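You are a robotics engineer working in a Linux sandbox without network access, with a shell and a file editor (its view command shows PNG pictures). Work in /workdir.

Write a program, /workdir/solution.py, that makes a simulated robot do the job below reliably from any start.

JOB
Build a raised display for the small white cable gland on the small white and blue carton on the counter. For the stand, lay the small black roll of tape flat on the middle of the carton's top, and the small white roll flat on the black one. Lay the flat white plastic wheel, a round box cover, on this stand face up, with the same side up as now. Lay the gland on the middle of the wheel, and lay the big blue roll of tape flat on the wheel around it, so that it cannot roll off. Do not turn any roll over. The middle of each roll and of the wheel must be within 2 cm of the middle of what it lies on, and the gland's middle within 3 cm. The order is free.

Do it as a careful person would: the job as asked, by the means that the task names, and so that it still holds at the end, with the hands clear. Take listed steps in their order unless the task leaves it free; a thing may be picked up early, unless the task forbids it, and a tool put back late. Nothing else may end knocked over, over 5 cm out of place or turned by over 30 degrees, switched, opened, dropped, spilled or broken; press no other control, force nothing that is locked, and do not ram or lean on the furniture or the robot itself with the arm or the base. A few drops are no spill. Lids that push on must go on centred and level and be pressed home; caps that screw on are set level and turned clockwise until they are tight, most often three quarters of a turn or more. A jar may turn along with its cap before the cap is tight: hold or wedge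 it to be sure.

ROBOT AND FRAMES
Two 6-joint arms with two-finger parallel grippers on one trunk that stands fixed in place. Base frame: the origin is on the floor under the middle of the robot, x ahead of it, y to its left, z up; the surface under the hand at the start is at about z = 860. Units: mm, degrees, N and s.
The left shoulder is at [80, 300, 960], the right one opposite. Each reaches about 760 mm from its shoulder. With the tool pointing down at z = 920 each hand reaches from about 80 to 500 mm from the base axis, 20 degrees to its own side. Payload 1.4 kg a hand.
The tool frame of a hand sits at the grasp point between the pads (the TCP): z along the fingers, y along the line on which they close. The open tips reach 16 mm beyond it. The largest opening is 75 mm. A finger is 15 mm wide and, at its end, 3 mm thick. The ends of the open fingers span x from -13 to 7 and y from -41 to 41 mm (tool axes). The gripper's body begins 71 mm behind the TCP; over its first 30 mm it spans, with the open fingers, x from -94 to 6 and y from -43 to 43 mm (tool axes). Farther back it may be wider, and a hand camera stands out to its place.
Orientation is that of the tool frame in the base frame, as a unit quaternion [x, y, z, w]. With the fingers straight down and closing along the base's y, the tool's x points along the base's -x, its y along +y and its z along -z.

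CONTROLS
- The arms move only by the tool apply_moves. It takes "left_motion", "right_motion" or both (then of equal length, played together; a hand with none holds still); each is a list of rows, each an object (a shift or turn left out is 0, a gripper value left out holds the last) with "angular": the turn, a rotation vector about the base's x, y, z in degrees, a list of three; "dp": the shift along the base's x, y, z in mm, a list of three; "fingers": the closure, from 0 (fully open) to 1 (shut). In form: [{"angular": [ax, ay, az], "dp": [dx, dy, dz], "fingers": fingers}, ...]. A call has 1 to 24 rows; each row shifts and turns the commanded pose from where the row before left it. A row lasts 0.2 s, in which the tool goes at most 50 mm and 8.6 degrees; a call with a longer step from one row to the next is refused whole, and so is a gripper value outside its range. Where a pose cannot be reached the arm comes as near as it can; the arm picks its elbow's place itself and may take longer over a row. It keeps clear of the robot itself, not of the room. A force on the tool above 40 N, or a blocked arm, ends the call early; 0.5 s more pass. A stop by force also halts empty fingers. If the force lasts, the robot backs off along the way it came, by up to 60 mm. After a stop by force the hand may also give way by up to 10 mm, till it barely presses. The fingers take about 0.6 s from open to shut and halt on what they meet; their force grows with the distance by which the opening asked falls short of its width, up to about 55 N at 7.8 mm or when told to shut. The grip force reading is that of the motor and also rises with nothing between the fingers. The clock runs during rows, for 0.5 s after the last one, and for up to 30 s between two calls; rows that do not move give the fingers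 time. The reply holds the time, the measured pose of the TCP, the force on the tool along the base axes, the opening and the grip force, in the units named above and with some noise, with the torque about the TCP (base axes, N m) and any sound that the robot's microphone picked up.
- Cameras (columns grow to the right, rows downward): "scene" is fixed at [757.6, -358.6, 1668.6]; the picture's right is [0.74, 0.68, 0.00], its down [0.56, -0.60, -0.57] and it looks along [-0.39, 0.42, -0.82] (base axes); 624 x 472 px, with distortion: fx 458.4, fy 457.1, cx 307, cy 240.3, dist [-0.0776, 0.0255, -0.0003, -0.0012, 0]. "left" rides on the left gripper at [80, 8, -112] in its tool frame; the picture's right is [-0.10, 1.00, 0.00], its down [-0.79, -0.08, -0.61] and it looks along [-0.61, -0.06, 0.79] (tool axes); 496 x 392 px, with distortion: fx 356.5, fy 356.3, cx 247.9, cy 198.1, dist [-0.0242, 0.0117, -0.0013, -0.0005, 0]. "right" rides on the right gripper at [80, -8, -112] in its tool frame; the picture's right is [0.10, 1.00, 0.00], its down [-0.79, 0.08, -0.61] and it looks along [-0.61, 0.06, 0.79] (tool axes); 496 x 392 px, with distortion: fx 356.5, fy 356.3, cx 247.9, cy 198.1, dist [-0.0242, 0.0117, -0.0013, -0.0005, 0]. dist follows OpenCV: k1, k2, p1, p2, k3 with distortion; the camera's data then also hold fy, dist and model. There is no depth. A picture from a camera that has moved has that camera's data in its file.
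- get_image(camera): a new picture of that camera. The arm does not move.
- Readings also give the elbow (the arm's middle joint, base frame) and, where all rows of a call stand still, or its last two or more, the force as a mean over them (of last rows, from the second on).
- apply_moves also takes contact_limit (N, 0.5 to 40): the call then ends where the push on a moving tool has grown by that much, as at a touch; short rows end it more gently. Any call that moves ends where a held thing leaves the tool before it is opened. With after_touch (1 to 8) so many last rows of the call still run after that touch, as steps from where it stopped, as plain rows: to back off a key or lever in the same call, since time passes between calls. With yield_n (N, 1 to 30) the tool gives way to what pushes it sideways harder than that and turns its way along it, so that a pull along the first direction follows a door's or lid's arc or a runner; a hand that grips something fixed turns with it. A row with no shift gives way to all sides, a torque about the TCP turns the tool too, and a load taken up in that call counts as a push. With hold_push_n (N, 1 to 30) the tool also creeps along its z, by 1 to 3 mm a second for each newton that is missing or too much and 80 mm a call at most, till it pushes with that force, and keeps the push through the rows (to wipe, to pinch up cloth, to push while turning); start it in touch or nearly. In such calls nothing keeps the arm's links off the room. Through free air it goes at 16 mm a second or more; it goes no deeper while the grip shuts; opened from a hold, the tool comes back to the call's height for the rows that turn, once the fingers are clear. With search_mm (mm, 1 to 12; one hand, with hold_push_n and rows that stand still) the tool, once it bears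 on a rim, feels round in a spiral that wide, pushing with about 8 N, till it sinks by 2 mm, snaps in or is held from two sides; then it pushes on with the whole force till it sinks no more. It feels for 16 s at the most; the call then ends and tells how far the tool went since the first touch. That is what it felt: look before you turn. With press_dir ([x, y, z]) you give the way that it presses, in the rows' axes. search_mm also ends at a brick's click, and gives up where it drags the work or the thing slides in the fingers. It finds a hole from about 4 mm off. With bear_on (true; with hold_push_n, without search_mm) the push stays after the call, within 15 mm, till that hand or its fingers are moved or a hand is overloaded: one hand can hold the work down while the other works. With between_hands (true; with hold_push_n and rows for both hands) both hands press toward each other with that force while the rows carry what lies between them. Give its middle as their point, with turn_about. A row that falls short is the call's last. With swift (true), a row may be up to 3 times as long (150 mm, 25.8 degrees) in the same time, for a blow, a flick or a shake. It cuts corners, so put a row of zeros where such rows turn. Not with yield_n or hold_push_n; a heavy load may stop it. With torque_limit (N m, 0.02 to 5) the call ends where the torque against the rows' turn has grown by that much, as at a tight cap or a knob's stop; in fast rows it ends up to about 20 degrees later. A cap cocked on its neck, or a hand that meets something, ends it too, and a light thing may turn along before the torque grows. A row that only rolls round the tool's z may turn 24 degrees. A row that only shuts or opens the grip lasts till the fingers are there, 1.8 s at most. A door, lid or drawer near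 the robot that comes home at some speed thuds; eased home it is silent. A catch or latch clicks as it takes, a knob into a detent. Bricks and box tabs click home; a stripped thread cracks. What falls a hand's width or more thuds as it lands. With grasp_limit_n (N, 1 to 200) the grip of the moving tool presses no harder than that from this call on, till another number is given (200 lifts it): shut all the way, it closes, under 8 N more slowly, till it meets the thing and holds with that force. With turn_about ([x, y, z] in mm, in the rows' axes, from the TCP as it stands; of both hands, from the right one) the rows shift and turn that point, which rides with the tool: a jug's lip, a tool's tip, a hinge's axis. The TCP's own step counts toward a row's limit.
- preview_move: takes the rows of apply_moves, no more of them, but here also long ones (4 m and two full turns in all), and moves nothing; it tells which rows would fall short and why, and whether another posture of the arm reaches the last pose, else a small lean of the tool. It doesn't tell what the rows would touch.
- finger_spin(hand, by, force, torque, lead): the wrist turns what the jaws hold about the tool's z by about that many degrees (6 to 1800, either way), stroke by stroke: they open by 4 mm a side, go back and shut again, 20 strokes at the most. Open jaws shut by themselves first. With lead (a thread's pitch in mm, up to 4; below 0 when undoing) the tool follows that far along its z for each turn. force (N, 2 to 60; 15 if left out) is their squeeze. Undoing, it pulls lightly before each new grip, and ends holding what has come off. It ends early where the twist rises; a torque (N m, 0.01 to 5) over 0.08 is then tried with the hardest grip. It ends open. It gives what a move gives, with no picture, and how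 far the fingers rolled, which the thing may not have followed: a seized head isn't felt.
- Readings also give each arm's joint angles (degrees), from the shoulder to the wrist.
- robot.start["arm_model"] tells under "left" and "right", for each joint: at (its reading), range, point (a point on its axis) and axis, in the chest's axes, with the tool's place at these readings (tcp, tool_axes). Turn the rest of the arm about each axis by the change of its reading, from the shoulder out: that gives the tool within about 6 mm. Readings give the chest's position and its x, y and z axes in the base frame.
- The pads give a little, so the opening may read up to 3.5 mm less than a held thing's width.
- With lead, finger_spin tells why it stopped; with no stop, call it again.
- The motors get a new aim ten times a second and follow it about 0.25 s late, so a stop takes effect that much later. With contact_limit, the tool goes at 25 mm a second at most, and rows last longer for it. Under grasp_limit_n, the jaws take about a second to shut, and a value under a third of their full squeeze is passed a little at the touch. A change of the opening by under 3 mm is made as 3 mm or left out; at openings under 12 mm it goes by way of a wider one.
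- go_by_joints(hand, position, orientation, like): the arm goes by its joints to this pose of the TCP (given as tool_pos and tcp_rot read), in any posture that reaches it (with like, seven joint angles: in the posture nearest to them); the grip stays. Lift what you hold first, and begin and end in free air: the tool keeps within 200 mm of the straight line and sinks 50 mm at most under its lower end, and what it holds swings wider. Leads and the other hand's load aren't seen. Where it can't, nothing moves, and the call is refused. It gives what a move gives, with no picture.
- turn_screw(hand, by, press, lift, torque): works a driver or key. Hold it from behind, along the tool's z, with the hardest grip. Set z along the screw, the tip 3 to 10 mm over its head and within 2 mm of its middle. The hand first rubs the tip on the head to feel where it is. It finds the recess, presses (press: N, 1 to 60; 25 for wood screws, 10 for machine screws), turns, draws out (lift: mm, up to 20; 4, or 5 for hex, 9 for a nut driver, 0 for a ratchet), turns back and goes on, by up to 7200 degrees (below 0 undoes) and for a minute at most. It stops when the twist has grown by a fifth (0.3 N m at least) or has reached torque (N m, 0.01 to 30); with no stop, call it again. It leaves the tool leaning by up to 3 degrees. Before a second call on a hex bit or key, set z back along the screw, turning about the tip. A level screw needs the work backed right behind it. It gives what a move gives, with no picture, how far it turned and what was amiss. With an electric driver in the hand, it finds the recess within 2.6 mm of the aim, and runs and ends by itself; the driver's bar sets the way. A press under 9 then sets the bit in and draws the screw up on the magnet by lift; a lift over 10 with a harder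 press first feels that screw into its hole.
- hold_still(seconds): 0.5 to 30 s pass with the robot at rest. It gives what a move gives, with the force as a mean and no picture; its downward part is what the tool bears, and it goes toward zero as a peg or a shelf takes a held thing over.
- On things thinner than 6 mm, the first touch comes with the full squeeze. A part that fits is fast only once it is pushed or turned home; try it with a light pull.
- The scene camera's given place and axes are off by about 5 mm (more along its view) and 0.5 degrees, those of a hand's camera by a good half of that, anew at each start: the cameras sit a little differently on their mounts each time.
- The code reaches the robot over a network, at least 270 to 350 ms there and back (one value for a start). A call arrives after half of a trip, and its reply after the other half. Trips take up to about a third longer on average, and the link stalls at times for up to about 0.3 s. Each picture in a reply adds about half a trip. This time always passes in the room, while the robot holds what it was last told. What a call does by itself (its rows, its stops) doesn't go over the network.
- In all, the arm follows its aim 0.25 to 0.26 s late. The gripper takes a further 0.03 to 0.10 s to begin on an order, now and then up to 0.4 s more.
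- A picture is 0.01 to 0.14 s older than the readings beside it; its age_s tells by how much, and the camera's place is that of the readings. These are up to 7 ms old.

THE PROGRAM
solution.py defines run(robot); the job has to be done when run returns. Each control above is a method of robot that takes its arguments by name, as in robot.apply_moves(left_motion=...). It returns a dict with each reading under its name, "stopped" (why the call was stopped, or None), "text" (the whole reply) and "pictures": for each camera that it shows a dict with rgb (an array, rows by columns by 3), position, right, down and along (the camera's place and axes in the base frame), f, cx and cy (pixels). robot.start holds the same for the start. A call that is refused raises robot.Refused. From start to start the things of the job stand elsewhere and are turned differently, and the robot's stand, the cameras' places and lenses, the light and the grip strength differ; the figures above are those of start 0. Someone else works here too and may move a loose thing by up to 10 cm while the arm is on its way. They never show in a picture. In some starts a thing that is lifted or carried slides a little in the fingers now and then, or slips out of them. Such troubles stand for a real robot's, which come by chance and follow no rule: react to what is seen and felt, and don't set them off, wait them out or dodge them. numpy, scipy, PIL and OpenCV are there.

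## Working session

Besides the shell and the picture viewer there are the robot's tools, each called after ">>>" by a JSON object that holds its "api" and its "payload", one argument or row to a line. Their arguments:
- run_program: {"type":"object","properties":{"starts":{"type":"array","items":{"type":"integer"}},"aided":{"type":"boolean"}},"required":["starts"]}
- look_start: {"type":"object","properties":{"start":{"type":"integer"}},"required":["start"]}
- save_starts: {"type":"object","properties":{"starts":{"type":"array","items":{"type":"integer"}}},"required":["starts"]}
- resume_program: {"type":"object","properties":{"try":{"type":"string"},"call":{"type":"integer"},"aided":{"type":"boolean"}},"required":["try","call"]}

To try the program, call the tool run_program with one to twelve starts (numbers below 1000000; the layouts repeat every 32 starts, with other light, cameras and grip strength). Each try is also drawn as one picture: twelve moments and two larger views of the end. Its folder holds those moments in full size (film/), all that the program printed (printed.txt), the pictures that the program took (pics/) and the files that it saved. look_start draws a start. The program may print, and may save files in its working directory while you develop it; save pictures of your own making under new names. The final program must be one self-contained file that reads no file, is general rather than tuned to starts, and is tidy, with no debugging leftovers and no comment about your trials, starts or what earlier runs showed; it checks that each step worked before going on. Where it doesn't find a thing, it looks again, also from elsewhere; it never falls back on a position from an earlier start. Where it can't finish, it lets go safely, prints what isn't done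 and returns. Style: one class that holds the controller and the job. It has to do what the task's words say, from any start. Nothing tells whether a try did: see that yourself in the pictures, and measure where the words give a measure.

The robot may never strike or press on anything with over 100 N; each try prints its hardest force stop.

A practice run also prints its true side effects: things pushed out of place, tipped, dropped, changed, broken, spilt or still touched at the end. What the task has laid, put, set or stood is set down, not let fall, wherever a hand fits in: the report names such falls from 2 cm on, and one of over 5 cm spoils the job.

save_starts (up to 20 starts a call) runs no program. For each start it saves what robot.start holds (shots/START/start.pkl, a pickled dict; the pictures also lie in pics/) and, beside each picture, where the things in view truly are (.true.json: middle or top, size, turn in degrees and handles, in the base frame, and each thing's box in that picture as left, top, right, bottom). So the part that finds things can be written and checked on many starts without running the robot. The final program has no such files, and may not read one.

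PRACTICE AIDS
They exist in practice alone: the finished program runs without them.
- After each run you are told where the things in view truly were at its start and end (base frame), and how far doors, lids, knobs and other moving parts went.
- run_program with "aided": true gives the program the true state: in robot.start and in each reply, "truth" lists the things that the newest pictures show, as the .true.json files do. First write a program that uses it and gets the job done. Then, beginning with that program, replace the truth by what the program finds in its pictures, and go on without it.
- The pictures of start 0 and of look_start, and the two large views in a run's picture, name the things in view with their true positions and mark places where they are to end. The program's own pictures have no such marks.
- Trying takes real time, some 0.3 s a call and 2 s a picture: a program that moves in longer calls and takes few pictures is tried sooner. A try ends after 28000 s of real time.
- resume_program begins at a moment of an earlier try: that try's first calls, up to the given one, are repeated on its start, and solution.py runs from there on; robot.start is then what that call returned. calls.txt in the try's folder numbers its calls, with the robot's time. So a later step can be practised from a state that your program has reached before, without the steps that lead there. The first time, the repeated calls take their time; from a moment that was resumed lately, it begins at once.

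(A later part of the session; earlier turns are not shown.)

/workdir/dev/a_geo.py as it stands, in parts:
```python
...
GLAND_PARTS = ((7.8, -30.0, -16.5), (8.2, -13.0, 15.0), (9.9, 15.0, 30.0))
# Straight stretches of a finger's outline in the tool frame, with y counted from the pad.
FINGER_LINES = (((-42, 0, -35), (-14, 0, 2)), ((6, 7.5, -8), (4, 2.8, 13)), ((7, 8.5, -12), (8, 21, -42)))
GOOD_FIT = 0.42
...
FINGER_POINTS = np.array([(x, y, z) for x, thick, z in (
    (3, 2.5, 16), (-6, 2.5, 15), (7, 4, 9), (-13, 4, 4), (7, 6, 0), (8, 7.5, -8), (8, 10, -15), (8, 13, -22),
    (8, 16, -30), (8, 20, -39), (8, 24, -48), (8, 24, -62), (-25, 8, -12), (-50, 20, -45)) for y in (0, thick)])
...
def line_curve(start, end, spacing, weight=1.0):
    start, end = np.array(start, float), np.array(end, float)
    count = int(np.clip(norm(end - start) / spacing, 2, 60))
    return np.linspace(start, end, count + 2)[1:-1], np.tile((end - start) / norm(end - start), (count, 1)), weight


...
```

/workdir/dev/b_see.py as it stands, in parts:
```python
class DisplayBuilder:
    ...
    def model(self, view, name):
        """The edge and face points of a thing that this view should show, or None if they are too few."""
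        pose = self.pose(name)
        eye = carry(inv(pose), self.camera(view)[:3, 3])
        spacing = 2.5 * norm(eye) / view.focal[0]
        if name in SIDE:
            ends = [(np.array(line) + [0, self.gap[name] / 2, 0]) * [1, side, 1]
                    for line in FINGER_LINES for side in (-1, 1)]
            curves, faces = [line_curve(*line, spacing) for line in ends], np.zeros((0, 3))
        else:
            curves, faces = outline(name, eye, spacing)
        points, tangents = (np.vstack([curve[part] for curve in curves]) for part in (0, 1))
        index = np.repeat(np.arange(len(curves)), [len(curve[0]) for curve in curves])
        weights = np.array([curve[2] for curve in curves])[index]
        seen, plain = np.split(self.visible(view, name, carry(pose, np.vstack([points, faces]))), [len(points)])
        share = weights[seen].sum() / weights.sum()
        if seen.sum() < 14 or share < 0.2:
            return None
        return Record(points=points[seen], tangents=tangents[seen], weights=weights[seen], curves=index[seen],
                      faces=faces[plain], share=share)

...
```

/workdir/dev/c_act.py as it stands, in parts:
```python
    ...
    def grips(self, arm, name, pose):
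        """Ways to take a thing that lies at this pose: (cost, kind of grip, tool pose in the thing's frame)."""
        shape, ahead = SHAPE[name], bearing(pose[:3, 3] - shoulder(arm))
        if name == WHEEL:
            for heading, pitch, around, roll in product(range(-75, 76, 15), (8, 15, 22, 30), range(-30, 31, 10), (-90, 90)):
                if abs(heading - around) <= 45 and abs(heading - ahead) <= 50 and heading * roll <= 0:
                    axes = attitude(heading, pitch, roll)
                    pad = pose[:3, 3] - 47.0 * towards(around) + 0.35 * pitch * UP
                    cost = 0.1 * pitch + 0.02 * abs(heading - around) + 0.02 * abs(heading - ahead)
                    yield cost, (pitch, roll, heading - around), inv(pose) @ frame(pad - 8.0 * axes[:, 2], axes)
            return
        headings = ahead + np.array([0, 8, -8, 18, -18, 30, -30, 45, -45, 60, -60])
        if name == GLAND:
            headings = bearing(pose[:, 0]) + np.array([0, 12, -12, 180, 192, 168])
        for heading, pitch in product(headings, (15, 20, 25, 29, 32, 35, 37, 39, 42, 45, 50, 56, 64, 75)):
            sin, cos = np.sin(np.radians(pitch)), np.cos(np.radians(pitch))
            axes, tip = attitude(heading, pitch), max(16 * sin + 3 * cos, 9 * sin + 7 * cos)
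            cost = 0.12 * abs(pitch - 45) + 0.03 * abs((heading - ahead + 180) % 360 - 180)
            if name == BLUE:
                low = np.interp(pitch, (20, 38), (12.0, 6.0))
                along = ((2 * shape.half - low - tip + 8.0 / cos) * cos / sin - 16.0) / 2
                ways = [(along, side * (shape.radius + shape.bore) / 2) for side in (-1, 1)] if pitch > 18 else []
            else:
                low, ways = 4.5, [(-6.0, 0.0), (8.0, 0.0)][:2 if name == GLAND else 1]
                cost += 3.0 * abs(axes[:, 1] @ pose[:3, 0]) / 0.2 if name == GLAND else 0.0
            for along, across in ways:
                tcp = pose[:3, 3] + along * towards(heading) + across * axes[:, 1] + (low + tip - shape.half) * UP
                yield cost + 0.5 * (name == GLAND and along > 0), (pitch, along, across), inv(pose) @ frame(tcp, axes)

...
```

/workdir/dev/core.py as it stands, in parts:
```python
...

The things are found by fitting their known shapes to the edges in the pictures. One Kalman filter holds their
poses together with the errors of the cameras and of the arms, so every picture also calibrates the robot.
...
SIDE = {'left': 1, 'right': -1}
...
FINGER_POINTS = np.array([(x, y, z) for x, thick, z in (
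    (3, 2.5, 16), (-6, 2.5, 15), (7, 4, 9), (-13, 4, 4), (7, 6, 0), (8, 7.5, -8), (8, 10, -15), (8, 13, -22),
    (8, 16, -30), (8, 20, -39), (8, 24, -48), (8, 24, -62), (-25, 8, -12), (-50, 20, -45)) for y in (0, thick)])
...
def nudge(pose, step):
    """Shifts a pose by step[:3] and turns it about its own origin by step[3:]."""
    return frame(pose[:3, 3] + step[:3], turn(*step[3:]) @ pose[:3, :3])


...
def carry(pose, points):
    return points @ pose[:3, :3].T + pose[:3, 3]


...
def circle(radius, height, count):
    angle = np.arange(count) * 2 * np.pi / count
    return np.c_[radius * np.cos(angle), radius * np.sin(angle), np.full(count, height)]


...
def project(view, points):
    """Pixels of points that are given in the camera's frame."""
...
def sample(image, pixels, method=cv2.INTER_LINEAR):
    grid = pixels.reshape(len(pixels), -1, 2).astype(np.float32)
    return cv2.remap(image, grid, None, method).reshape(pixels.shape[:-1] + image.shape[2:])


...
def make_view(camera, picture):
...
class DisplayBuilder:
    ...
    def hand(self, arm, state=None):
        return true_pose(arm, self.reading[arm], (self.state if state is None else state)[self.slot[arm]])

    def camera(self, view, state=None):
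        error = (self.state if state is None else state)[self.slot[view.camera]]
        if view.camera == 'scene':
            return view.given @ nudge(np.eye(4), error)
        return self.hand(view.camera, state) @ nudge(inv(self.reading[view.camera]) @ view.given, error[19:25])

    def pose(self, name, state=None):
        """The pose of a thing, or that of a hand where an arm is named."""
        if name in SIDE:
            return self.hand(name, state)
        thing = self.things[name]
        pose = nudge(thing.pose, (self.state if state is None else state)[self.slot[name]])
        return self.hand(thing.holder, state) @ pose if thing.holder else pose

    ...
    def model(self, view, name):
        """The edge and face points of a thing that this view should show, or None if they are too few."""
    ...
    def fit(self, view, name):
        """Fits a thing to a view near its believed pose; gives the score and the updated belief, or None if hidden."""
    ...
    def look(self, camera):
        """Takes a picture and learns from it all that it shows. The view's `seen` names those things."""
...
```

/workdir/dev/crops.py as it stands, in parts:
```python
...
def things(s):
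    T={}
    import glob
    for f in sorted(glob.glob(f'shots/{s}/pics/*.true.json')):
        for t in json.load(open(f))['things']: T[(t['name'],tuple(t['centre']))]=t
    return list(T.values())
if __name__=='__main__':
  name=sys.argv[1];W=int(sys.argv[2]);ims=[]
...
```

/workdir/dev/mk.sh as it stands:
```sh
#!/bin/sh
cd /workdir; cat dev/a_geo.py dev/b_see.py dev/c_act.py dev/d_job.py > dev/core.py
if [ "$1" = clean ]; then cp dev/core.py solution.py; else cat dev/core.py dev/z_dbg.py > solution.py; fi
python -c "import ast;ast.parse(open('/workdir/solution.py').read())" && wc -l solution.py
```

```bash
cd /workdir; ls runs/010_start2; grep -n "PULL" runs/010_start2/printed.txt | head; awk '/PULL/{c++} c==1' runs/010_start2/printed.txt | cut -c1-200 | head -50
```

```text
calls.txt
film
film.png
log.pkl
pics
printed.txt
solution.py
52:PULL c89 ('right', 0, 80) inset 79 edge [335.2   0.  860. ] -0.077267833496967
73:PULL c143 ('right', 0, 80) inset 51 edge [335.4   0.  860. ] -0.04130456475726222
94:PULL c195 ('right', 0, 80) inset 51 edge [335.3   0.  860. ] -0.04037567191672414
115:PULL c249 ('right', 0, 80) inset 51 edge [335.3   0.  860. ] -0.03418543509282073
136:PULL c302 ('right', 0, 80) inset 50 edge [335.3   0.  860. ] -0.03304677990177871
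157:PULL c353 ('right', 0, 80) inset 50 edge [335.3   0.  860. ] -0.031207312527495076
178:PULL c404 ('right', 0, 80) inset 50 edge [335.2   0.  860. ] -0.026008736867494827
199:PULL c457 ('right', 0, 80) inset 50 edge [335.2   0.  860. ] -0.021238120664974765
220:PULL c511 ('right', 0, 80) inset 50 edge [335.2   0.  860. ] -0.01610830628540137
242:PULL c568 ('right', 0, 80) inset 49 edge [335.2   0.  860. ] -0.022842664122094937
PULL c89 ('right', 0, 80) inset 79 edge [335.2   0.  860. ] -0.077267833496967
     settle z912 [-0.4  0.3  3.8] n1 [-0.5  0.8  0.4  0.1  0.3  0. ] lead[ 0.8 -1.  -3.3]
  #21 c92 r bu+.80/.6(-3,-2,1) wh+.93/.4(-5,-2,0) 0.3s
     settle z886 [ 1.6 -0.3 -0.1] n0 [ 1.6 -0.3 -0.1  0.1 -0.3 -0.1] lead[-0.9 -0.7 -3.3]
     settle z877 [0.8 0.2 4.4] n6 [ 0.6  0.2  3.9  0.  -0.7 -0.1] lead[ -1.5  -0.8 -14. ]
  #22 c106 r bu+.67/.4(-3,-2,1) wh+.94/.6(-7,-2,1) 0.3s
  #23 c110 r bu+.75/.3(-3,-2,0) wh+.94/.6(-7,-2,1) 0.2s
  #24 c113 r bu+.75/.3(-3,-2,0) wh+.94/.6(-6,-2,1) 0.2s
  #25 c116 r bu+.69/.3(-3,-2,0) wh+.94/.6(-6,-2,0) 0.2s
  #26 c119 r bu+.71/.3(-3,-2,0) wh+.95/.6(-7,-2,0) 0.2s
  #27 c122 r bu+.69/.3(-3,-2,0) wh+.94/.6(-7,-1,1) 0.2s
  #28 c125 r bu+.69/.3(-3,-2,0) wh+.94/.6(-7,-1,0) 0.2s
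  #29 c128 r bu+.67/.3(-3,-2,0) wh+.95/.6(-7,-1,0) 0.2s
  #30 c131 r bu+.64/.3(-3,-2,0) wh+.94/.6(-6,-2,0) 0.2s
  #31 c134 r bu+.75/.3(-3,-2,0) wh+.95/.6(-7,-1,0) 0.2s
  #32 c137 r bu+.66/.7(-3,-2,0) wh+.94/.4(-5,-3,0) 0.2s
  #33 c140 s ed+.98/.9 bu+.83/1.0(-3,-2,0) bk+.53/.5(-3,-2,0) ca+.62/.9(-3,-2,-0) wt+.60/1.0(-2,-2,0) wh+.85/1.0(-5,-2,0) gl+.76/1.0(-5,-0,-0) 0.3s
   obst [([730, 77], [125, 8, 25]), ([853, 40], [46, 112, 46]), ([555, -395], [37, 77, 37])]
   pinch (np.float64(6.724208407264651), 'right') inset 21
   pinch (np.float64(6.7062075302926605), 'right') inset 21
   pinch (np.float64(6.7418702257109615), 'right') inset 21
```

```bash
cd /workdir; head -c 1500 runs/010_start2/calls.txt; echo; sed -n 118,160p runs/010_start2/calls.txt | cut -c1-260; cat dev/e4.py | head -80
```

```text
1 2.5 s apply_moves
2 5.2 s apply_moves
3 8.4 s apply_moves
4 11.7 s apply_moves
5 12.1 s get_image
6 19.0 s apply_moves
7 19.4 s get_image
8 22.6 s apply_moves
9 23.0 s get_image
10 25.6 s apply_moves
11 25.9 s get_image
12 29.8 s apply_moves
13 30.2 s get_image
14 36.3 s apply_moves
15 38.6 s apply_moves
16 43.5 s apply_moves
17 43.9 s get_image
18 47.3 s apply_moves
19 47.7 s get_image
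20 50.2 s apply_moves
21 50.6 s get_image
22 54.9 s apply_moves
23 55.2 s get_image
24 61.5 s apply_moves
25 62.6 s apply_moves
26 68.3 s apply_moves
27 70.8 s apply_moves
28 72.1 s apply_moves
29 72.4 s get_image
30 74.7 s apply_moves
31 76.5 s apply_moves
32 78.9 s apply_moves
33 81.7 s apply_moves
34 84.6 s apply_moves
35 85.8 s apply_moves
36 86.2 s get_image
37 87.1 s get_image
38 89.3 s apply_moves
39 90.7 s apply_moves
40 92.0 s apply_moves
41 93.2 s apply_moves
42 94.6 s apply_moves
43 95.8 s apply_moves
44 96.2 s get_image
45 98.0 s apply_moves
46 99.3 s apply_moves
47 100.6 s apply_moves
48 101.9 s apply_moves
49 103.2 s apply_moves
50 104.9 s apply_moves
51 106.1 s apply_moves
52 107.4 s apply_moves
53 109.5 s apply_moves
54 111.7 s apply_moves
55 113.4 s apply_moves
56 113.7 s get_image
57 119.8 s apply_moves
58 121.9 s apply_moves
59 122.2 s get_image
60 127.3 s apply_moves
61 128.5 s apply_moves
62 128.9 s get_image
63 131.2 s apply_moves
64 132.8 s apply_moves
65 135.1 s apply_moves
66 137.8 s apply_moves
67 141.7 s apply_moves
68 143.0 s apply_moves
69 144.2 s apply_moves
70 
118 221.2 s apply_moves
119 221.5 s get_image
120 223.6 s apply_moves
121 225.3 s apply_moves
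122 225.6 s get_image
123 227.7 s apply_moves
124 229.3 s apply_moves
125 229.7 s get_image
126 231.8 s apply_moves
127 233.5 s apply_moves
128 233.8 s get_image
129 235.8 s apply_moves
130 237.5 s apply_moves
131 237.8 s get_image
132 239.9 s apply_moves
133 241.3 s apply_moves
134 241.7 s get_image
135 245.2 s apply_moves
136 247.4 s apply_moves
137 247.8 s get_image
138 250.3 s apply_moves
139 255.6 s apply_moves
140 256.0 s get_image
141 257.4 s preview_move
142 258.2 s preview_move
143 259.0 s preview_move
144 264.4 s apply_moves
145 265.8 s apply_moves
146 266.1 s get_image
147 268.4 s apply_moves
148 269.7 s apply_moves
149 271.4 s apply_moves
150 272.6 s apply_moves
151 273.9 s apply_moves
152 275.2 s apply_moves
153 276.5 s apply_moves
154 277.8 s apply_moves
155 279.1 s apply_moves
156 280.6 s apply_moves
157 282.4 s apply_moves
158 284.2 s apply_moves
159 284.5 s get_image
160 286.6 s apply_moves
def run(robot):
    b=Bot(robot);Z=np.array([0,0,1.])
    h='right';R=att(0,80);W=np.array([384,-118,867.])
    b.tgo(h,W+[65,0,80],R,True,f=.1)
    b.tgo(h,[W[0]+62,W[1],872],R,v=15)
    b.tgo(h,[400,W[1],872],R,v=8);b.see('white junction box cover',h)
    b.tgo(h,[425,W[1],880],R);b.tgo(h,[425,W[1],980],R);b.jgo(h,PARK,f=0);b.see('white junction box cover','scene')
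    first=True
    for h in('left','right'):
        b.jgo(h,[30,20,0,100,0,90,0])
        for sg in(1,-1):
            for hd in(-80,-60,-45,-30,-15,0,15,30,45,60,80):
                out=[]
                for pi in(0,5,10,15,20,25,30,35):
                    R=att(hd,pi,90*sg);p=np.array([326,-118,866])-16*R[:,2];q=ik(h,p,R)
                    if not okq(q): continue
                    p0,R0=b.cmd[h];q0=ik(h,p0,R0);P=[fk(h,q0+(q-q0)*k/4) for k in range(5)]
                    rows=[{'dp':(y[0]-x[0]).tolist(),'angular':Ro.from_matrix(y[1]@x[1].T).as_rotvec(degrees=True).tolist()} for x,y in zip(P,P[1:])]
                    r=robot.preview_move(**{h+'_motion':rows})
                    if first: print(r);first=False
                    t=r['text'];bad='short' in t and 'row 4' in t
                    out.append(f'{pi}{"x" if bad else ""}')
                    if bad: lastbad=t
                    else: break
                if out: print(h,sg,hd,out)
        b.jgo(h,PARK)
    print(lastbad)
    b.save()
```

```bash
cd /workdir; cat dev/e5.py | head -40; sed -n 1,200p dev/lib0.py | grep -n "def " ; sed -n 73,94p runs/010_start2/printed.txt | cut -c1-200; ls runs/010_start2/pics | head -40; ls runs/010_start2/film
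```

```text
def run(robot):
    b=Bot(robot)
    try: job(b)
    finally: b.save()
def job(b):
    Z=np.array([0,0,1.]);N='white junction box cover'
    W=np.array([358,-112,863.5])
    h='left';R=att(-60,20,90);z=R[:,2];d=rot('z',-60)[:,0]
    corner=W+37*rot('z',180-25)[:,0];g=corner-16*d-7*R[:,0];g[2]=876
    b.jgo(h,[60,10,0,90,30,90,0])
    b.tgo(h,g-38*d+110*Z,R,True,tag='high',f=.2);b.pic(h)
    b.tgo(h,g-38*d,R,v=20,settle=2,tag='pre');b.pic(h)
    b.tgo(h,g,R,v=10,settle=3,tag='at');b.see(N,'scene',h)
    b.go(h,f=1,still=5,grasp_limit_n=10);b.see(N,h)
    b.tgo(h,g+30*Z,R,v=6,tag='lift');b.see(N,h)
    b.go(h,f=1,still=3,grasp_limit_n=45)
    b.tgo(h,g+110*Z+[30,0,0],R,v=15,tag='lift');b.see(N,'scene',h)
    C=np.array([581,25,961.5]);R=att(azim(h,C),0,90)
    def off():
        w=np.array([t['centre'] for t in b.last['truth'] if t['name']==N][0]);p,T=b.true(h);print('   in hand',T.T@(w-p));return T.T@(w-p)
    o=off()
    b.tgo(h,C-R@o+35*Z-60*R[:,2],R,True,v=20,w=4,settle=1);b.see(N,'scene',h);o=off()
    b.tgo(h,C-R@o+20*Z,R,v=10,settle=2);b.see(N,'scene',h)
    b.tgo(h,C-R@o-4*Z,R,v=5);b.see(N,h)
    b.go(h,f=.7,still=3);b.see(N,h)
    b.tgo(h,C-R@o-50*R[:,2],R,v=10);b.see(N,h)
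    b.tgo(h,C-R@o-90*R[:,2]+50*Z,R);b.jgo(h,PARK,f=0)
    # blue roll
    N='masking tape';b.see(N,'scene');B=np.array([t['centre'] for t in b.last['truth'] if t['name']==N][0]);h='right'
    hd=azim(h,B)+5;R=att(hd,40);g=np.array([*B[:2],879])+47*R[:,1]-6*rot('z',hd)[:,0]
    b.tgo(h,g+80*Z,R,True,f=.35);b.pic(h)
    b.tgo(h,g+35*Z,R,settle=2);b.pic(h)
    b.tgo(h,g,R,v=10,settle=3,tag='at');b.see(N,h)
    b.go(h,f=1,still=5,grasp_limit_n=45);b.see(N,h)
    b.tgo(h,g+140*Z,R,v=15,tag='lift');b.see(N,'scene',h);o=off()
    hd=azim(h,C)+5;R=att(hd,40);C=np.array([581,25,977.5])
    b.tgo(h,C-R@o+30*Z,R,True,v=20,settle=2);b.see(N,'scene',h);o=off()
    b.tgo(h,C-R@o+10*Z,R,v=5,settle=2);b.see(N,h)
    b.tgo(h,C-R@o-6*Z,R,v=5);b.see(N,h)
    b.go(h,f=.55,still=3);b.tgo(h,C-R@o+50*Z,R,v=10);b.see(N,h);b.jgo(h,PARK,f=0)
5:def rot(ax,deg): return Ro.from_euler(ax,deg,degrees=True).as_matrix()
6:def att(head,pitch,roll=0): return rot('ZYZ',[head,90+pitch,roll])
7:def fk(side,q):
13:def ik(side,p,R):
22:    def __init__(s,robot):
25:    def pose(s,h): return np.array(s.last[h+'_tool_pos']),Ro.from_quat(s.last[h+'_tcp_rot']).as_matrix()
26:    def rec(s,tag,r):
28:    def go(s,h,p=None,R=None,v=30,w=6,f=None,still=1,tag='go',**kw):
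41:    def show(s,h,tag=''):
44:    def pic(s,c,tag='pic'):
46:    def save(s): pickle.dump(s.log,open('log.pkl','wb'))
47:    def truth(s,name,k=0): return [t for t in s.r.start['truth'] if t['name']==name][k]
49:def okq(q): return q is not None and (q>=LO).all() and (q<=HI).all()
50:def jgo(s,h,q,v=40,w=7.5,f=None,still=1,tag='jgo',quiet=False,**kw):
71:def rvm(v): return cv2.Rodrigues(np.radians(np.array(v,float)))[0]
72:def tfk(h,q,x):
83:def true(s,h): return tfk(h,ik(h,*s.pose(h)),CAL[h])
84:def inv(h,p,R):
91:def tgo(s,h,p,R,joint=False,settle=0,tag='',**kw):
101:def see(s,name,*cams):
105:def azim(h,p): return np.degrees(np.arctan2(p[1]-300*SG[h],p[0]-60))
108:def prev(s,h,poses,f=None):
PULL c143 ('right', 0, 80) inset 51 edge [335.4   0.  860. ] -0.04130456475726222
     settle z912 [-1.8  0.2  4.4] n1 [-0.5  0.3 -0.7  0.1  0.3  0.1] lead[ 2.  -0.7 -2.5]
  #34 c146 r bu+.71/.5(-3,-2,0) wh+.93/.5(-5,-2,0) 0.2s
     settle z886 [2.3 0.5 2.7] n1 [ 1.  -0.5  0.2  0.  -0.1 -0.1] lead[-0.8 -0.7 -4.9]
     settle z877 [0.5 0.2 4.2] n6 [ 0.6  0.   4.  -0.1 -0.4 -0.1] lead[ -1.4  -0.7 -14. ]
  #35 c159 r bu+.70/.4(-3,-2,0) wh+.95/.5(-7,-2,1) 0.2s
  #36 c162 r bu+.72/.2(-3,-2,0) wh+.94/.5(-6,-2,1) 0.2s
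  #37 c165 r bu+.69/.3(-3,-2,0) wh+.94/.5(-6,-2,1) 0.2s
  #38 c168 r bu+.72/.3(-3,-2,0) wh+.94/.5(-6,-2,1) 0.2s
  #39 c171 r bu+.72/.3(-3,-2,0) wh+.95/.5(-7,-2,0) 0.2s
  #40 c174 r bu+.69/.3(-3,-2,0) wh+.95/.5(-6,-2,1) 0.2s
  #41 c177 r bu+.71/.3(-3,-2,0) wh+.94/.5(-6,-2,0) 0.2s
  #42 c180 r bu+.62/.3(-3,-2,0) wh+.95/.5(-6,-2,0) 0.2s
  #43 c183 r bu+.64/.3(-3,-2,0) wh+.95/.5(-6,-2,1) 0.2s
  #44 c186 r bu+.74/.2(-3,-2,0) wh+.94/.5(-6,-2,0) 0.2s
  #45 c189 r bu+.74/.7(-3,-3,0) wh+.91/.4(-5,-2,0) 0.3s
  #46 c192 s ed+.98/.9 bu+.83/1.0(-3,-3,0) bk-.48/.5 ca+.61/.9(-3,-2,-0) wt+.61/1.0(-3,-2,0) wh+.85/1.0(-5,-2,0) gl+.76/1.0(-5,-0,-0) 0.3s
   obst [([730, 77], [125, 8, 25]), ([852, 40], [46, 112, 46]), ([555, -394], [37, 77, 37])]
   pinch (np.float64(6.724454185606738), 'right') inset 21
   pinch (np.float64(6.706556922291261), 'right') inset 21
   pinch (np.float64(6.742016087204981), 'right') inset 21
PULL c195 ('right', 0, 80) inset 51 edge [335.3   0.  860. ] -0.04037567191672414
000_left.json
000_left.png
000_right.json
000_right.png
000_scene.json
000_scene.png
007_scene.json
007_scene.png
010_left.json
010_left.png
012_left.json
012_left.png
015_left.json
015_left.png
017_left.json
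017_left.png
023_right.json
023_right.png
025_right.json
025_right.png
028_right.json
028_right.png
030_right.json
030_right.png
038_left.json
038_left.png
047_left.json
047_left.png
048_scene.json
048_scene.png
056_left.json
056_left.png
071_left.json
071_left.png
075_scene.json
075_scene.png
078_left.json
078_left.png
088_left.json
088_left.png
00_0s.png
01_105s.png
02_193s.png
03_413s.png
04_642s.png
05_800s.png
06_1117s.png
07_1334s.png
08_1490s.png
09_1812s.png
10_2066s.png
11_2413s.png
```

```bash
cd /workdir; cat > dev/ov.py <<'E'
"""overlay: python dev/ov.py RUN idx idx ... -> viz/ov.png"""
import sys,pickle,copy; sys.path.insert(0,'/workdir/dev')
from core import *
np.set_printoptions(precision=1,suppress=True,linewidth=200)
def load(run): return pickle.load(open(f'/workdir/runs/{run}/log.pkl','rb'))
def rebuild(entry):
    cam,pic,pre,truth=entry
    b=DisplayBuilder.__new__(DisplayBuilder); b.__dict__.update(copy.deepcopy(pre))
    b.things={n:Record(**t) for n,t in b.things.items()}
    class R:
        def get_image(s,camera): return {'pictures':{camera:pic}}
    b.robot=R(); return b
def draw(b,v,pic,S=2,marks=True):
    im=cv2.resize(pic['rgb'][...,::-1].copy(),None,fx=S,fy=S,interpolation=cv2.INTER_CUBIC)
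    if not marks: return im
    C=inv(b.camera(v))
    def dots(P,c):
        for p in project(v,carry(C,P)): cv2.circle(im,(int((p[0]+.5)*S),int((p[1]+.5)*S)),1,c,-1)
    for n in b.things:
        m=b.model(v,n)
        if m: dots(carry(b.pose(n),m.points),(0,200,0) if n in v.seen else (0,0,255))
    if v.camera in SIDE:
        m=b.model(v,v.camera)
        if m: dots(carry(b.hand(v.camera),m.points),(0,255,255))
        dots(carry(b.hand(v.camera),np.vstack([(FINGER_POINTS+[0,b.gap[v.camera]/2,0])*[1,s,1] for s in(-1,1)])),(255,0,255))
    return im
if __name__=='__main__':
    L=load(sys.argv[1]);ims=[]
    for a in sys.argv[2:]:
        marks=not a.endswith('n');i=int(a.rstrip('n'))
        b=rebuild(L[i]);v=b.look(L[i][0]);im=draw(b,v,L[i][1],2,marks);cv2.putText(im,a,(5,25),0,.8,(0,0,255),2)
        ims.append(cv2.resize(im,(992,784),interpolation=cv2.INTER_AREA))
    if len(ims)%2 and len(ims)>1: ims.append(ims[0]*0)
    out=ims[0] if len(ims)==1 else np.vstack([np.hstack(ims[i:i+2]) for i in range(0,len(ims),2)])
    cv2.imwrite('/workdir/viz/ov.png',out)
E
python dev/ov.py 010_start2 21 22
```

```text
(no output)
```

View /workdir/viz/ov.png

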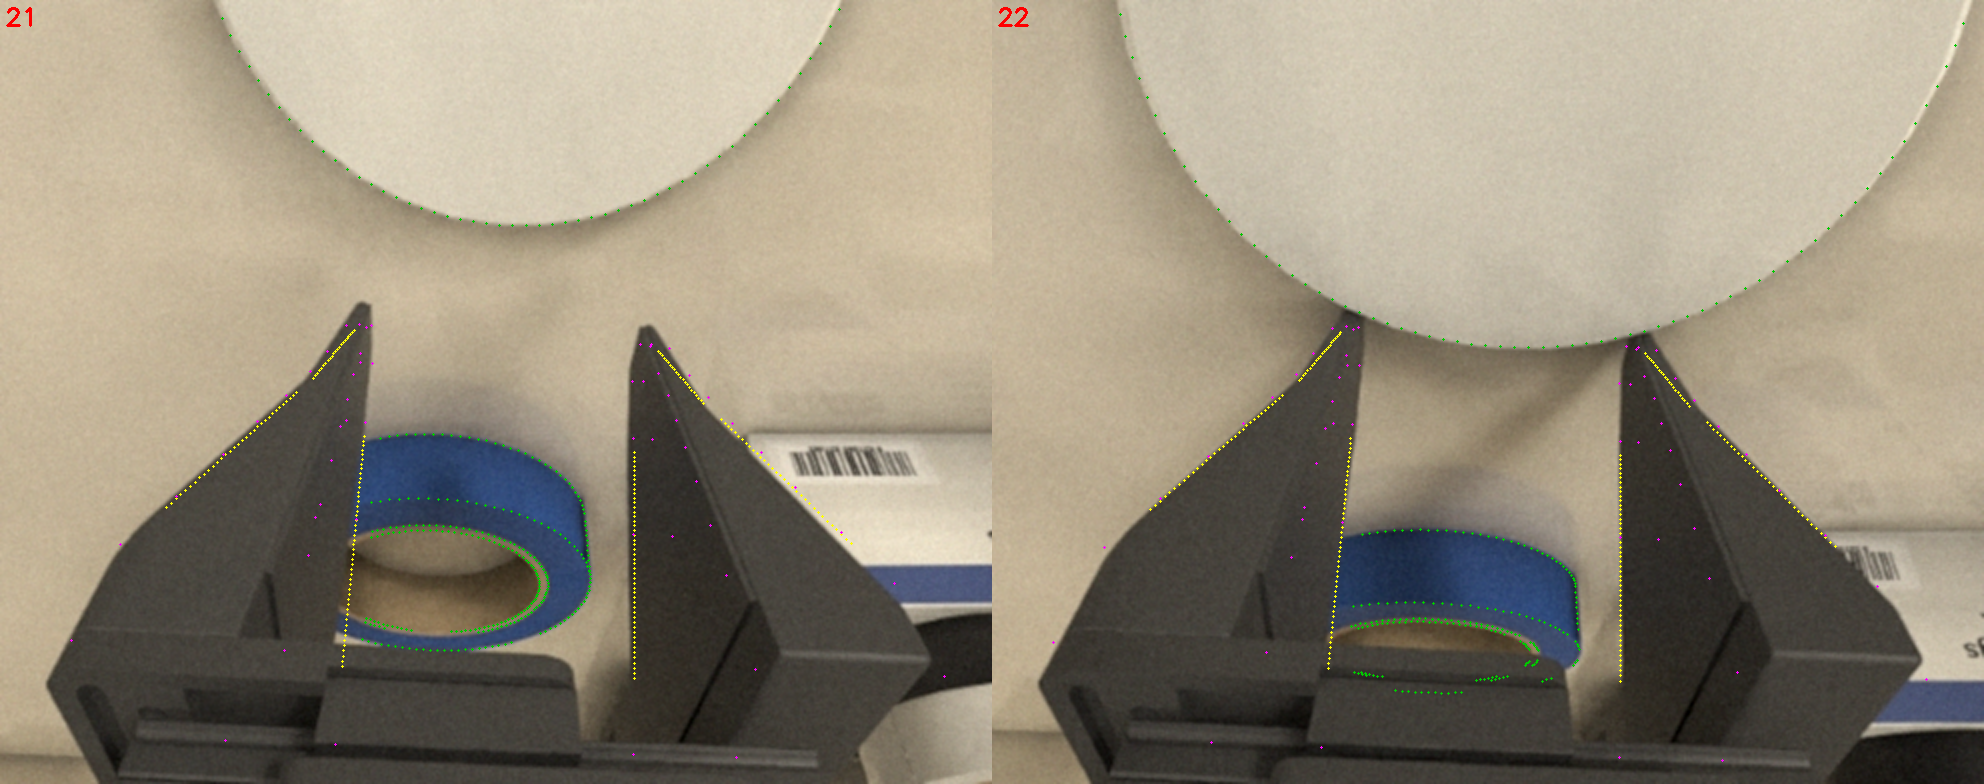

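```bash
cd /workdir; cat dev/fing.py; ls shots | head -50 | tr '\n' ' '; ls shots/0
```

```text
import pickle,numpy as np,cv2,sys
sys.path.insert(0,'dev')
from vis0 import *
np.set_printoptions(precision=2,suppress=True,linewidth=170)
out={}
for h in('left','right'):
  A=[];M=[]
  for s in range(32):
    d=pickle.load(open(f'shots/{s}/start.pkl','rb'));p=d['pictures'][h];c=Cam(p)
    T=np.array(d[h+'_tool_pos']);R=Ro.from_quat(d[h+'_tcp_rot']).as_matrix()
    cp=R.T@(c.p-T);cR=c.R@R;M.append(np.r_[cp,cR[2],cR[0],p['f'],p['cx'],p['cy'],p['rgb'].shape[1],d[h+'_finger_gap']])
    g=c.rgb.astype(np.float32).mean(2);g=np.clip(g/np.percentile(g,75),0,1)
    row=[]
    for sg in(-1,1):
        x,z=np.meshgrid(np.arange(-70,30,.25),np.arange(-80,30,.25));P=np.stack([x,0*x+sg*37.5,z],-1)
        u=c.proj(P,cp,cR).astype(np.float32);row.append(cv2.remap(g,u,None,1))
        y,z=np.meshgrid(np.arange(0,100,.25),np.arange(-80,30,.25));P=np.stack([0*y+4,sg*y,z],-1)
        u=c.proj(P,cp,cR).astype(np.float32);row.append(cv2.remap(g,u,None,1))
    A.append(np.hstack(row))
  M=np.array(M);print(h,M.mean(0),M.std(0),sep='\n')
  out[h]=np.vstack([np.median(A,0),A[2]])
im=cv2.cvtColor((255*np.vstack([out['left'],out['right']])**.7).astype(np.uint8),cv2.COLOR_GRAY2BGR)
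im[::40,::4]=(0,0,255);im[::4,::40]=(0,0,255)
cv2.imwrite('viz/a.png',im)
0 1 10 11 12 13 14 15 16 17 18 19 2 20 21 22 23 24 25 26 27 28 29 3 30 31 4 5 6 7 8 9 pics
start.pkl
```

```bash
cd /workdir; cat > dev/tip.py <<'E'
import sys,pickle; sys.path.insert(0,'dev')
from core import *
np.set_printoptions(precision=1,suppress=True,linewidth=200)
# rectify all hand pictures to a common nominal camera and average: shows the mean silhouette
for h in('left','right'):
  out=[];tips=[];fits=[]
  for s in range(32):
    d=pickle.load(open(f'shots/{s}/start.pkl','rb'))
    class R: start=d
    b=DisplayBuilder(R()); v=make_view(h,d['pictures'][h]); M=inv(b.reading[h])@v.given
    g=d['pictures'][h]['rgb'].astype(np.float32).mean(2);g=g/np.percentile(g,75)
    row=[]
    rays=[]
    for sg in(-1,1):
        p=project(v,carry(inv(M),np.array([[3,sg*38.7,16.]])))[0]
        x0,y0=int(p[0])-16,int(p[1])-26
        c=cv2.resize(g[y0:y0+46,x0:x0+32],None,fx=4,fy=4,interpolation=cv2.INTER_CUBIC)
        m=c<(np.median(c[:20])+np.percentile(c,8))/2
        n,lab=cv2.connectedComponents(m.astype(np.uint8)); k=np.bincount(lab[-1][lab[-1]>0]).argmax() if (lab[-1]>0).any() else -1
        ys,xs=np.nonzero(lab==k)
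        if len(ys)==0 or ys.min()<3: continue
        t=np.array([xs[ys<ys.min()+6].mean(),ys.min()])/4-.375+[x0,y0]
        row+=list(t-p)
        K=np.array([[v.focal[0],0,v.centre[0]],[0,v.focal[1],v.centre[1]],[0,0,1]])
        rays.append(M[:3,:3]@np.r_[cv2.undistortPoints(t[None,None],K,np.array(v.dist))[0,0],1])
    if len(rays)==2:
        P=[M[:3,3]+r*(sg*38.7-M[1,3])/r[1] for r,sg in zip(rays,(-1,1))]
        # common depth from the separation
        k=77.4/(rays[1]-rays[0])[1]; mid=M[:3,3]+k*(rays[0]+rays[1])/2
        tips.append(np.r_[row,mid])
    f=b.fit(v,h); fits.append(np.r_[f.score*10,f.state[b.slot[h]][19:25]])
  tips=np.array(tips);print(h,len(tips),np.median(tips,0),tips.std(0));fits=np.array(fits);print(fits.mean(0),fits.std(0),fits[:,0].min())
E
python dev/tip.py
```

```text
left 32 [-6.  -5.8  1.2 -7.3  7.6  0.6 13.6] [4.7 5.2 5.1 5.3 2.7 1.8 2.7]
[ 7.2  1.2  0.5  3.7  0.3 -0.4 -0.2] [0.2 2.5 1.6 2.2 0.1 0.1 0.1] 6.61151877852002
right 32 [-4.1 -6.8  0.4 -6.4  6.4 -1.5 15.1] [5.3 4.4 5.2 4.6 2.8 1.8 4.4]
[ 7.2  1.7  0.7  3.3 -0.4 -0.5  0.2] [0.2 2.6 1.9 2.8 0.1 0.1 0.1] 6.754858050225093
```

```bash
cd /workdir; cat > dev/tip2.py <<'E'
import sys,pickle; sys.path.insert(0,'dev')
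from core import *
ims=[]
for s,h in((3,'left'),(7,'right')):
    d=pickle.load(open(f'shots/{s}/start.pkl','rb'))
    class R: start=d
    b=DisplayBuilder(R()); v=make_view(h,d['pictures'][h]); f=b.fit(v,h); b.state=f.state
    g=(255*(d['pictures'][h]['rgb']/255.)**.55).astype(np.uint8)
    S=4;im=cv2.resize(g[...,::-1].copy(),None,fx=S,fy=S,interpolation=cv2.INTER_CUBIC)
    for p in project(v,carry(inv(b.camera(v))@b.hand(h),b.model(v,h).points)): cv2.circle(im,(int((p[0]+.5)*S),int((p[1]+.5)*S)),1,(0,255,255),-1)
    ims.append(im[130*S:300*S,40*S:460*S])
cv2.imwrite('viz/a.png',np.vstack(ims))
E
python dev/tip2.py
```

```text
(no output)
```

View /workdir/viz/a.png

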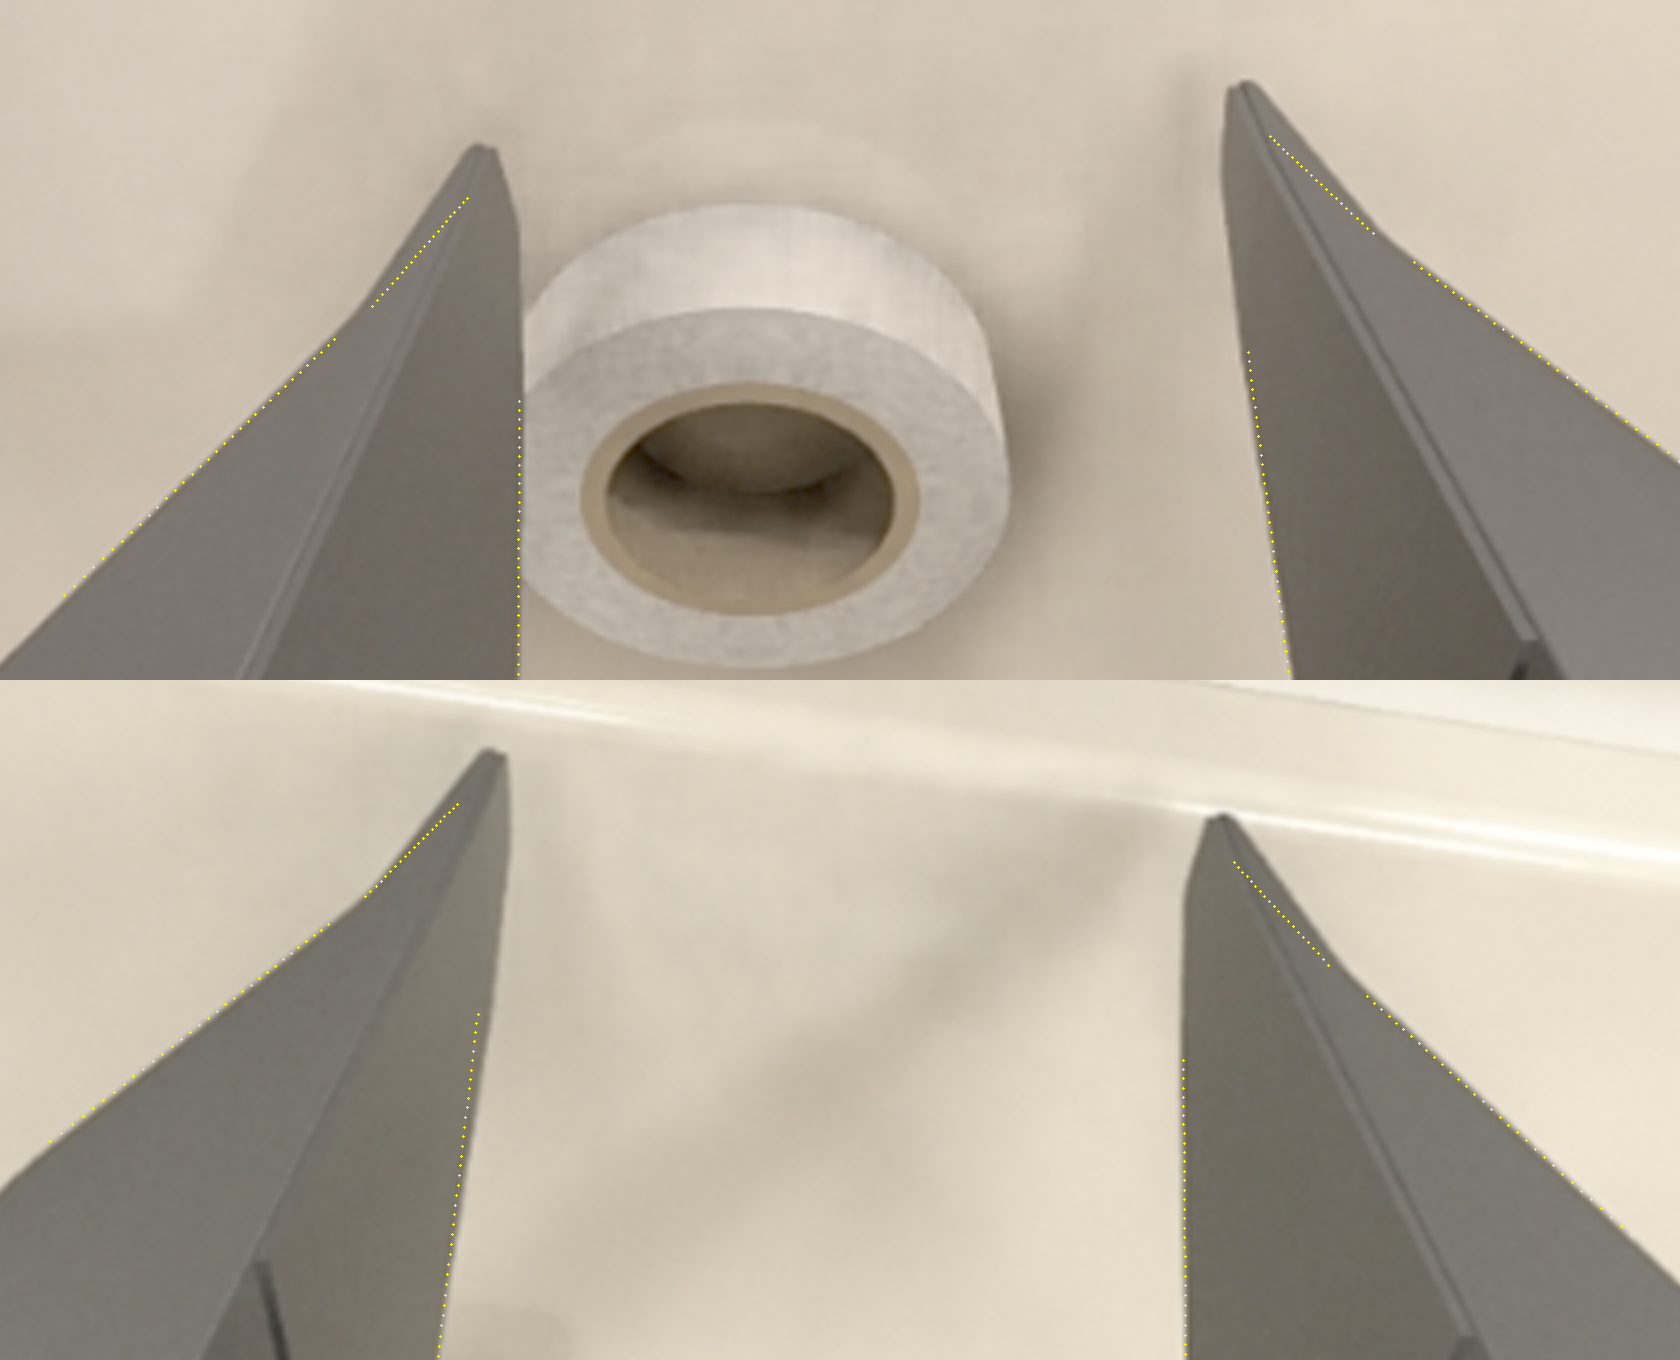

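```bash
cd /workdir; cat > dev/tip3.py <<'E'
import sys,pickle; sys.path.insert(0,'dev')
from core import *
from scipy.optimize import least_squares
np.set_printoptions(precision=2,suppress=True,linewidth=200)
V=np.array([(-42,0,-35),(-14,0,1),(-5,0,15),(6,0,15.5),(6,2.8,15.5),(7,8,-10),(8,21,-42)],float)
D=[]
for s in range(32):
    d=pickle.load(open(f'shots/{s}/start.pkl','rb'))
    class R: start=d
    b=DisplayBuilder(R())
    for h in SIDE:
        v=make_view(h,d['pictures'][h]); M=inv(b.reading[h])@v.given
        g=cv2.GaussianBlur(d['pictures'][h]['rgb'].astype(np.float32).mean(2),(0,0),.6);g=g/np.percentile(g,75)
        D.append(Record(v=v,M=M,g=g,e=np.zeros(6),h=h,s=s))
def px(o,V,e,sg): return project(o.v,carry(inv(nudge(o.M,e)),(V+[0,37.5,0])*[1,sg,1]))
FR=[np.linspace(.03,.9,22),np.linspace(.15,.85,5),np.linspace(.25,.8,4),np.array([.5]),np.linspace(.08,.88,14),np.linspace(.1,.97,22)]
def pts(V): return np.vstack([V[i]+f[:,None]*(V[i+1]-V[i]) for i,f in enumerate(FR)]),np.vstack([np.tile(V[i+1]-V[i],(len(f),1)) for i,f in enumerate(FR)])
SEG=np.concatenate([[i]*len(f) for i,f in enumerate(FR)])
def measure(o,span):
    P,T=pts(V);o.obs=[]
    for sg in(-1,1):
        p=px(o,P,o.e,sg);t=px(o,P+.01*T,o.e,sg)-p;n=t[:,::-1]*[1,-1]/norm(t,axis=1)[:,None]*sg  # outward
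        w=np.arange(-span,span+.1,.25);prof=sample(o.g,p[:,None]+w[:,None]*n[:,None],cv2.INTER_CUBIC)
        dv=(prof[:,4:]-prof[:,:-4])*(prof[:,:-4]<.55);k=dv.argmax(1).clip(1,dv.shape[1]-2);i=np.arange(len(k))
        off=w[2:-2][k]+.125*(dv[i,k-1]-dv[i,k+1])/np.minimum(dv[i,k-1]-2*dv[i,k]+dv[i,k+1],-1e-6)
        o.obs.append((p+off.clip(-span,span)[:,None]*n,n,(dv[i,k]>.08)*1.))
def res(o,V,e):
    P,_=pts(V);return np.concatenate([((px(o,P,e,sg)-q)*n).sum(1)*w for sg,(q,n,w) in zip((-1,1),o.obs)])
SP=np.array([3,3,3,.3,.3,.3])
V0=V.copy();free=np.ones((7,3),bool);free[:4,1]=False
for it,span in enumerate((16,12,8,5,4,3,3,3,2.5,2.5)):
    for o in D: measure(o,span)
    nv=free.sum();H=np.zeros((nv+6*len(D),)*2);g=np.zeros(len(H));sc=max(span/5,.5)
    H[:nv,:nv]+=np.eye(nv)/1.5**2;g[:nv]+=(V0-V)[free]/1.5**2
    rr=[]
    for k,o in enumerate(D):
        r=res(o,V,o.e);J=[];rr.append(r)
        for j in np.argwhere(free): W=V.copy();W[tuple(j)]+=.01;J.append((res(o,W,o.e)-r)/.01)
        for j in range(6): J.append((res(o,V,o.e+.01*np.eye(6)[j])-r)/.01)
        J=np.array(J).T;w=1/sc**2/(1+(r/sc)**2)/3;ix=np.r_[np.arange(nv),nv+6*k+np.arange(6)]
        H[np.ix_(ix,ix)]+=J.T@(J*w[:,None]);g[ix]-=J.T@(w*r)
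        H[ix[-6:],ix[-6:]]+=SP**-2.;g[ix[-6:]]-=o.e/SP**2
    x=np.linalg.solve(H,g);V[free]+=x[:nv]
    for k,o in enumerate(D): o.e=o.e+x[nv+6*k:nv+6*k+6]
    rr=np.array(rr);print(it,np.median(abs(rr[rr!=0])),np.array([np.median(abs(rr[:,np.r_[SEG,SEG]==i])) for i in range(6)]))
print(V);E=np.array([o.e for o in D]);print(E[::2].mean(0),E[1::2].mean(0),E.std(0),sep='\n')
print(np.median(rr,0)[:68].round(1))
pickle.dump(E,open('/tmp/mounts.pkl','wb'))
E
python dev/tip3.py
```

```text
0 4.417049188166858 [3.7  3.86 3.55 1.78 4.11 4.95]
1 0.41197528317572685 [0.4  0.39 0.6  0.92 0.39 0.39]
2 0.16169973462819218 [0.27 0.24 0.29 0.37 0.14 0.14]
3 0.13322364538908937 [0.18 0.18 0.14 0.34 0.13 0.12]
4 0.12750473618506106 [0.14 0.15 0.13 0.25 0.12 0.12]
5 0.1255759820342221 [0.13 0.14 0.12 0.35 0.12 0.12]
6 0.12465201690794521 [0.13 0.14 0.12 0.36 0.12 0.11]
7 0.12397309020161877 [0.13 0.14 0.11 0.36 0.12 0.11]
8 0.12481309473513505 [0.13 0.14 0.12 0.36 0.12 0.11]
9 0.12301693484186363 [0.13 0.13 0.11 0.39 0.12 0.11]
[[-40.65   0.   -35.86]
 [-16.68   0.     1.63]
 [ -4.3    0.    15.22]
 [  4.09   0.    15.23]
 [  7.42   1.72  16.16]
 [  9.09   5.95 -15.31]
 [ 10.71  15.9  -43.64]]
[-0.42  0.43  0.8  -0.22 -0.01  0.1 ]
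[-0.04  0.76  0.02  0.17  0.02 -0.1 ]
[2.6  1.77 2.98 0.26 0.16 0.14]
[ 0.  -0.   0.   0.   0.   0.   0.   0.   0.1 -0.   0.  -0.  -0.  -0.  -0.1 -0.1 -0.  -0.1 -0.1 -0.1 -0.1 -0.  -0.   0.  -0.   0.   0.1  0.1  0.   0.1  0.1 -0.4  0.4 -0.1 -0.1 -0.1 -0.1 -0.1 -0.1
 -0.1 -0.  -0.  -0.   0.   0.1  0.1 -0.  -0.   0.  -0.  -0.  -0.  -0.  -0.  -0.  -0.   0.   0.   0.   0.  -0.   0.   0.  -0.   0.   0.  -0.  -0. ]
```

```bash
cd /workdir; python - <<'E'
import re
def sub(f,a,b):
    s=open(f).read(); assert s.count(a)==1,(f,a,s.count(a)); open(f,'w').write(s.replace(a,b))
sub('dev/a_geo.py','''# Straight stretches of a finger's outline in the tool frame, with y counted from the pad.
FINGER_LINES = (((-42, 0, -35), (-14, 0, 2)), ((6, 7.5, -8), (4, 2.8, 13)), ((7, 8.5, -12), (8, 21, -42)))''',
'''# The corners of a finger's inner and outer outline in the tool frame, with y counted from the pad.
FINGER_OUTLINES = np.array([[(-40.6, 0.0, -35.9), (-16.7, 0.0, 1.6), (-4.3, 0.0, 15.2)],
                            [(10.7, 15.9, -43.6), (9.1, 5.95, -15.3), (7.4, 1.7, 16.2)]])''')
sub('dev/a_geo.py','''(3, 2.5, 16), (-6, 2.5, 15), (7, 4, 9), (-13, 4, 4),''','''(6, 2.5, 16), (-5, 2.5, 15.5), (7, 4, 9), (-16, 4, 2),''')
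sub('dev/b_see.py','''            ends = [(np.array(line) + [0, self.gap[name] / 2, 0]) * [1, side, 1]
                    for line in FINGER_LINES for side in (-1, 1)]
            curves, faces = [line_curve(*line, spacing) for line in ends], np.zeros((0, 3))''',
'''            corners = np.vstack([(FINGER_OUTLINES + [0, self.gap[name] / 2, 0]) * [1, side, 1] for side in (-1, 1)])
            curves = [line_curve(*line[first:first + 2], spacing) for line in corners for first in (0, 1)]
            faces = np.zeros((0, 3))''')
sub('dev/c_act.py','''max(16 * sin + 3 * cos, 9 * sin + 7 * cos)''','''16 * sin + 6 * cos''')
E
dev/mk.sh; cat > dev/tip4.py <<'E'
import sys,pickle; sys.path.insert(0,'dev')
from core import *
np.set_printoptions(precision=2,suppress=True,linewidth=200)
E=pickle.load(open('/tmp/mounts.pkl','rb'));out=[]
for s in range(32):
    d=pickle.load(open(f'shots/{s}/start.pkl','rb'))
    class R: start=d
    b=DisplayBuilder(R())
    for k,h in enumerate(SIDE):
        v=make_view(h,d['pictures'][h]); f=b.fit(v,h); e=f.state[b.slot[h]][19:25]; M=inv(b.reading[h])@v.given
        p=np.array([0,0,16.]); q=carry(nudge(M,e)@inv(nudge(M,E[2*s+k])),p)-p
        out.append(np.r_[f.score,f.share,q,np.sqrt(np.diag(f.cover)[b.slot[h]][19:25])])
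out=np.array(out);print(out.mean(0),out.std(0),out.min(0),out.max(0),sep='\n')
E
python dev/tip4.py
```

```text
1357 solution.py
[ 0.96  1.   -0.04 -0.01  0.19  0.48  0.72  0.76  0.16  0.18  0.24]
[0.01 0.   0.1  0.12 0.22 0.01 0.01 0.02 0.   0.   0.  ]
[ 0.93  1.   -0.24 -0.21 -0.29  0.46  0.7   0.72  0.16  0.17  0.24]
[0.97 1.   0.2  0.17 0.66 0.52 0.74 0.79 0.17 0.19 0.24]
```

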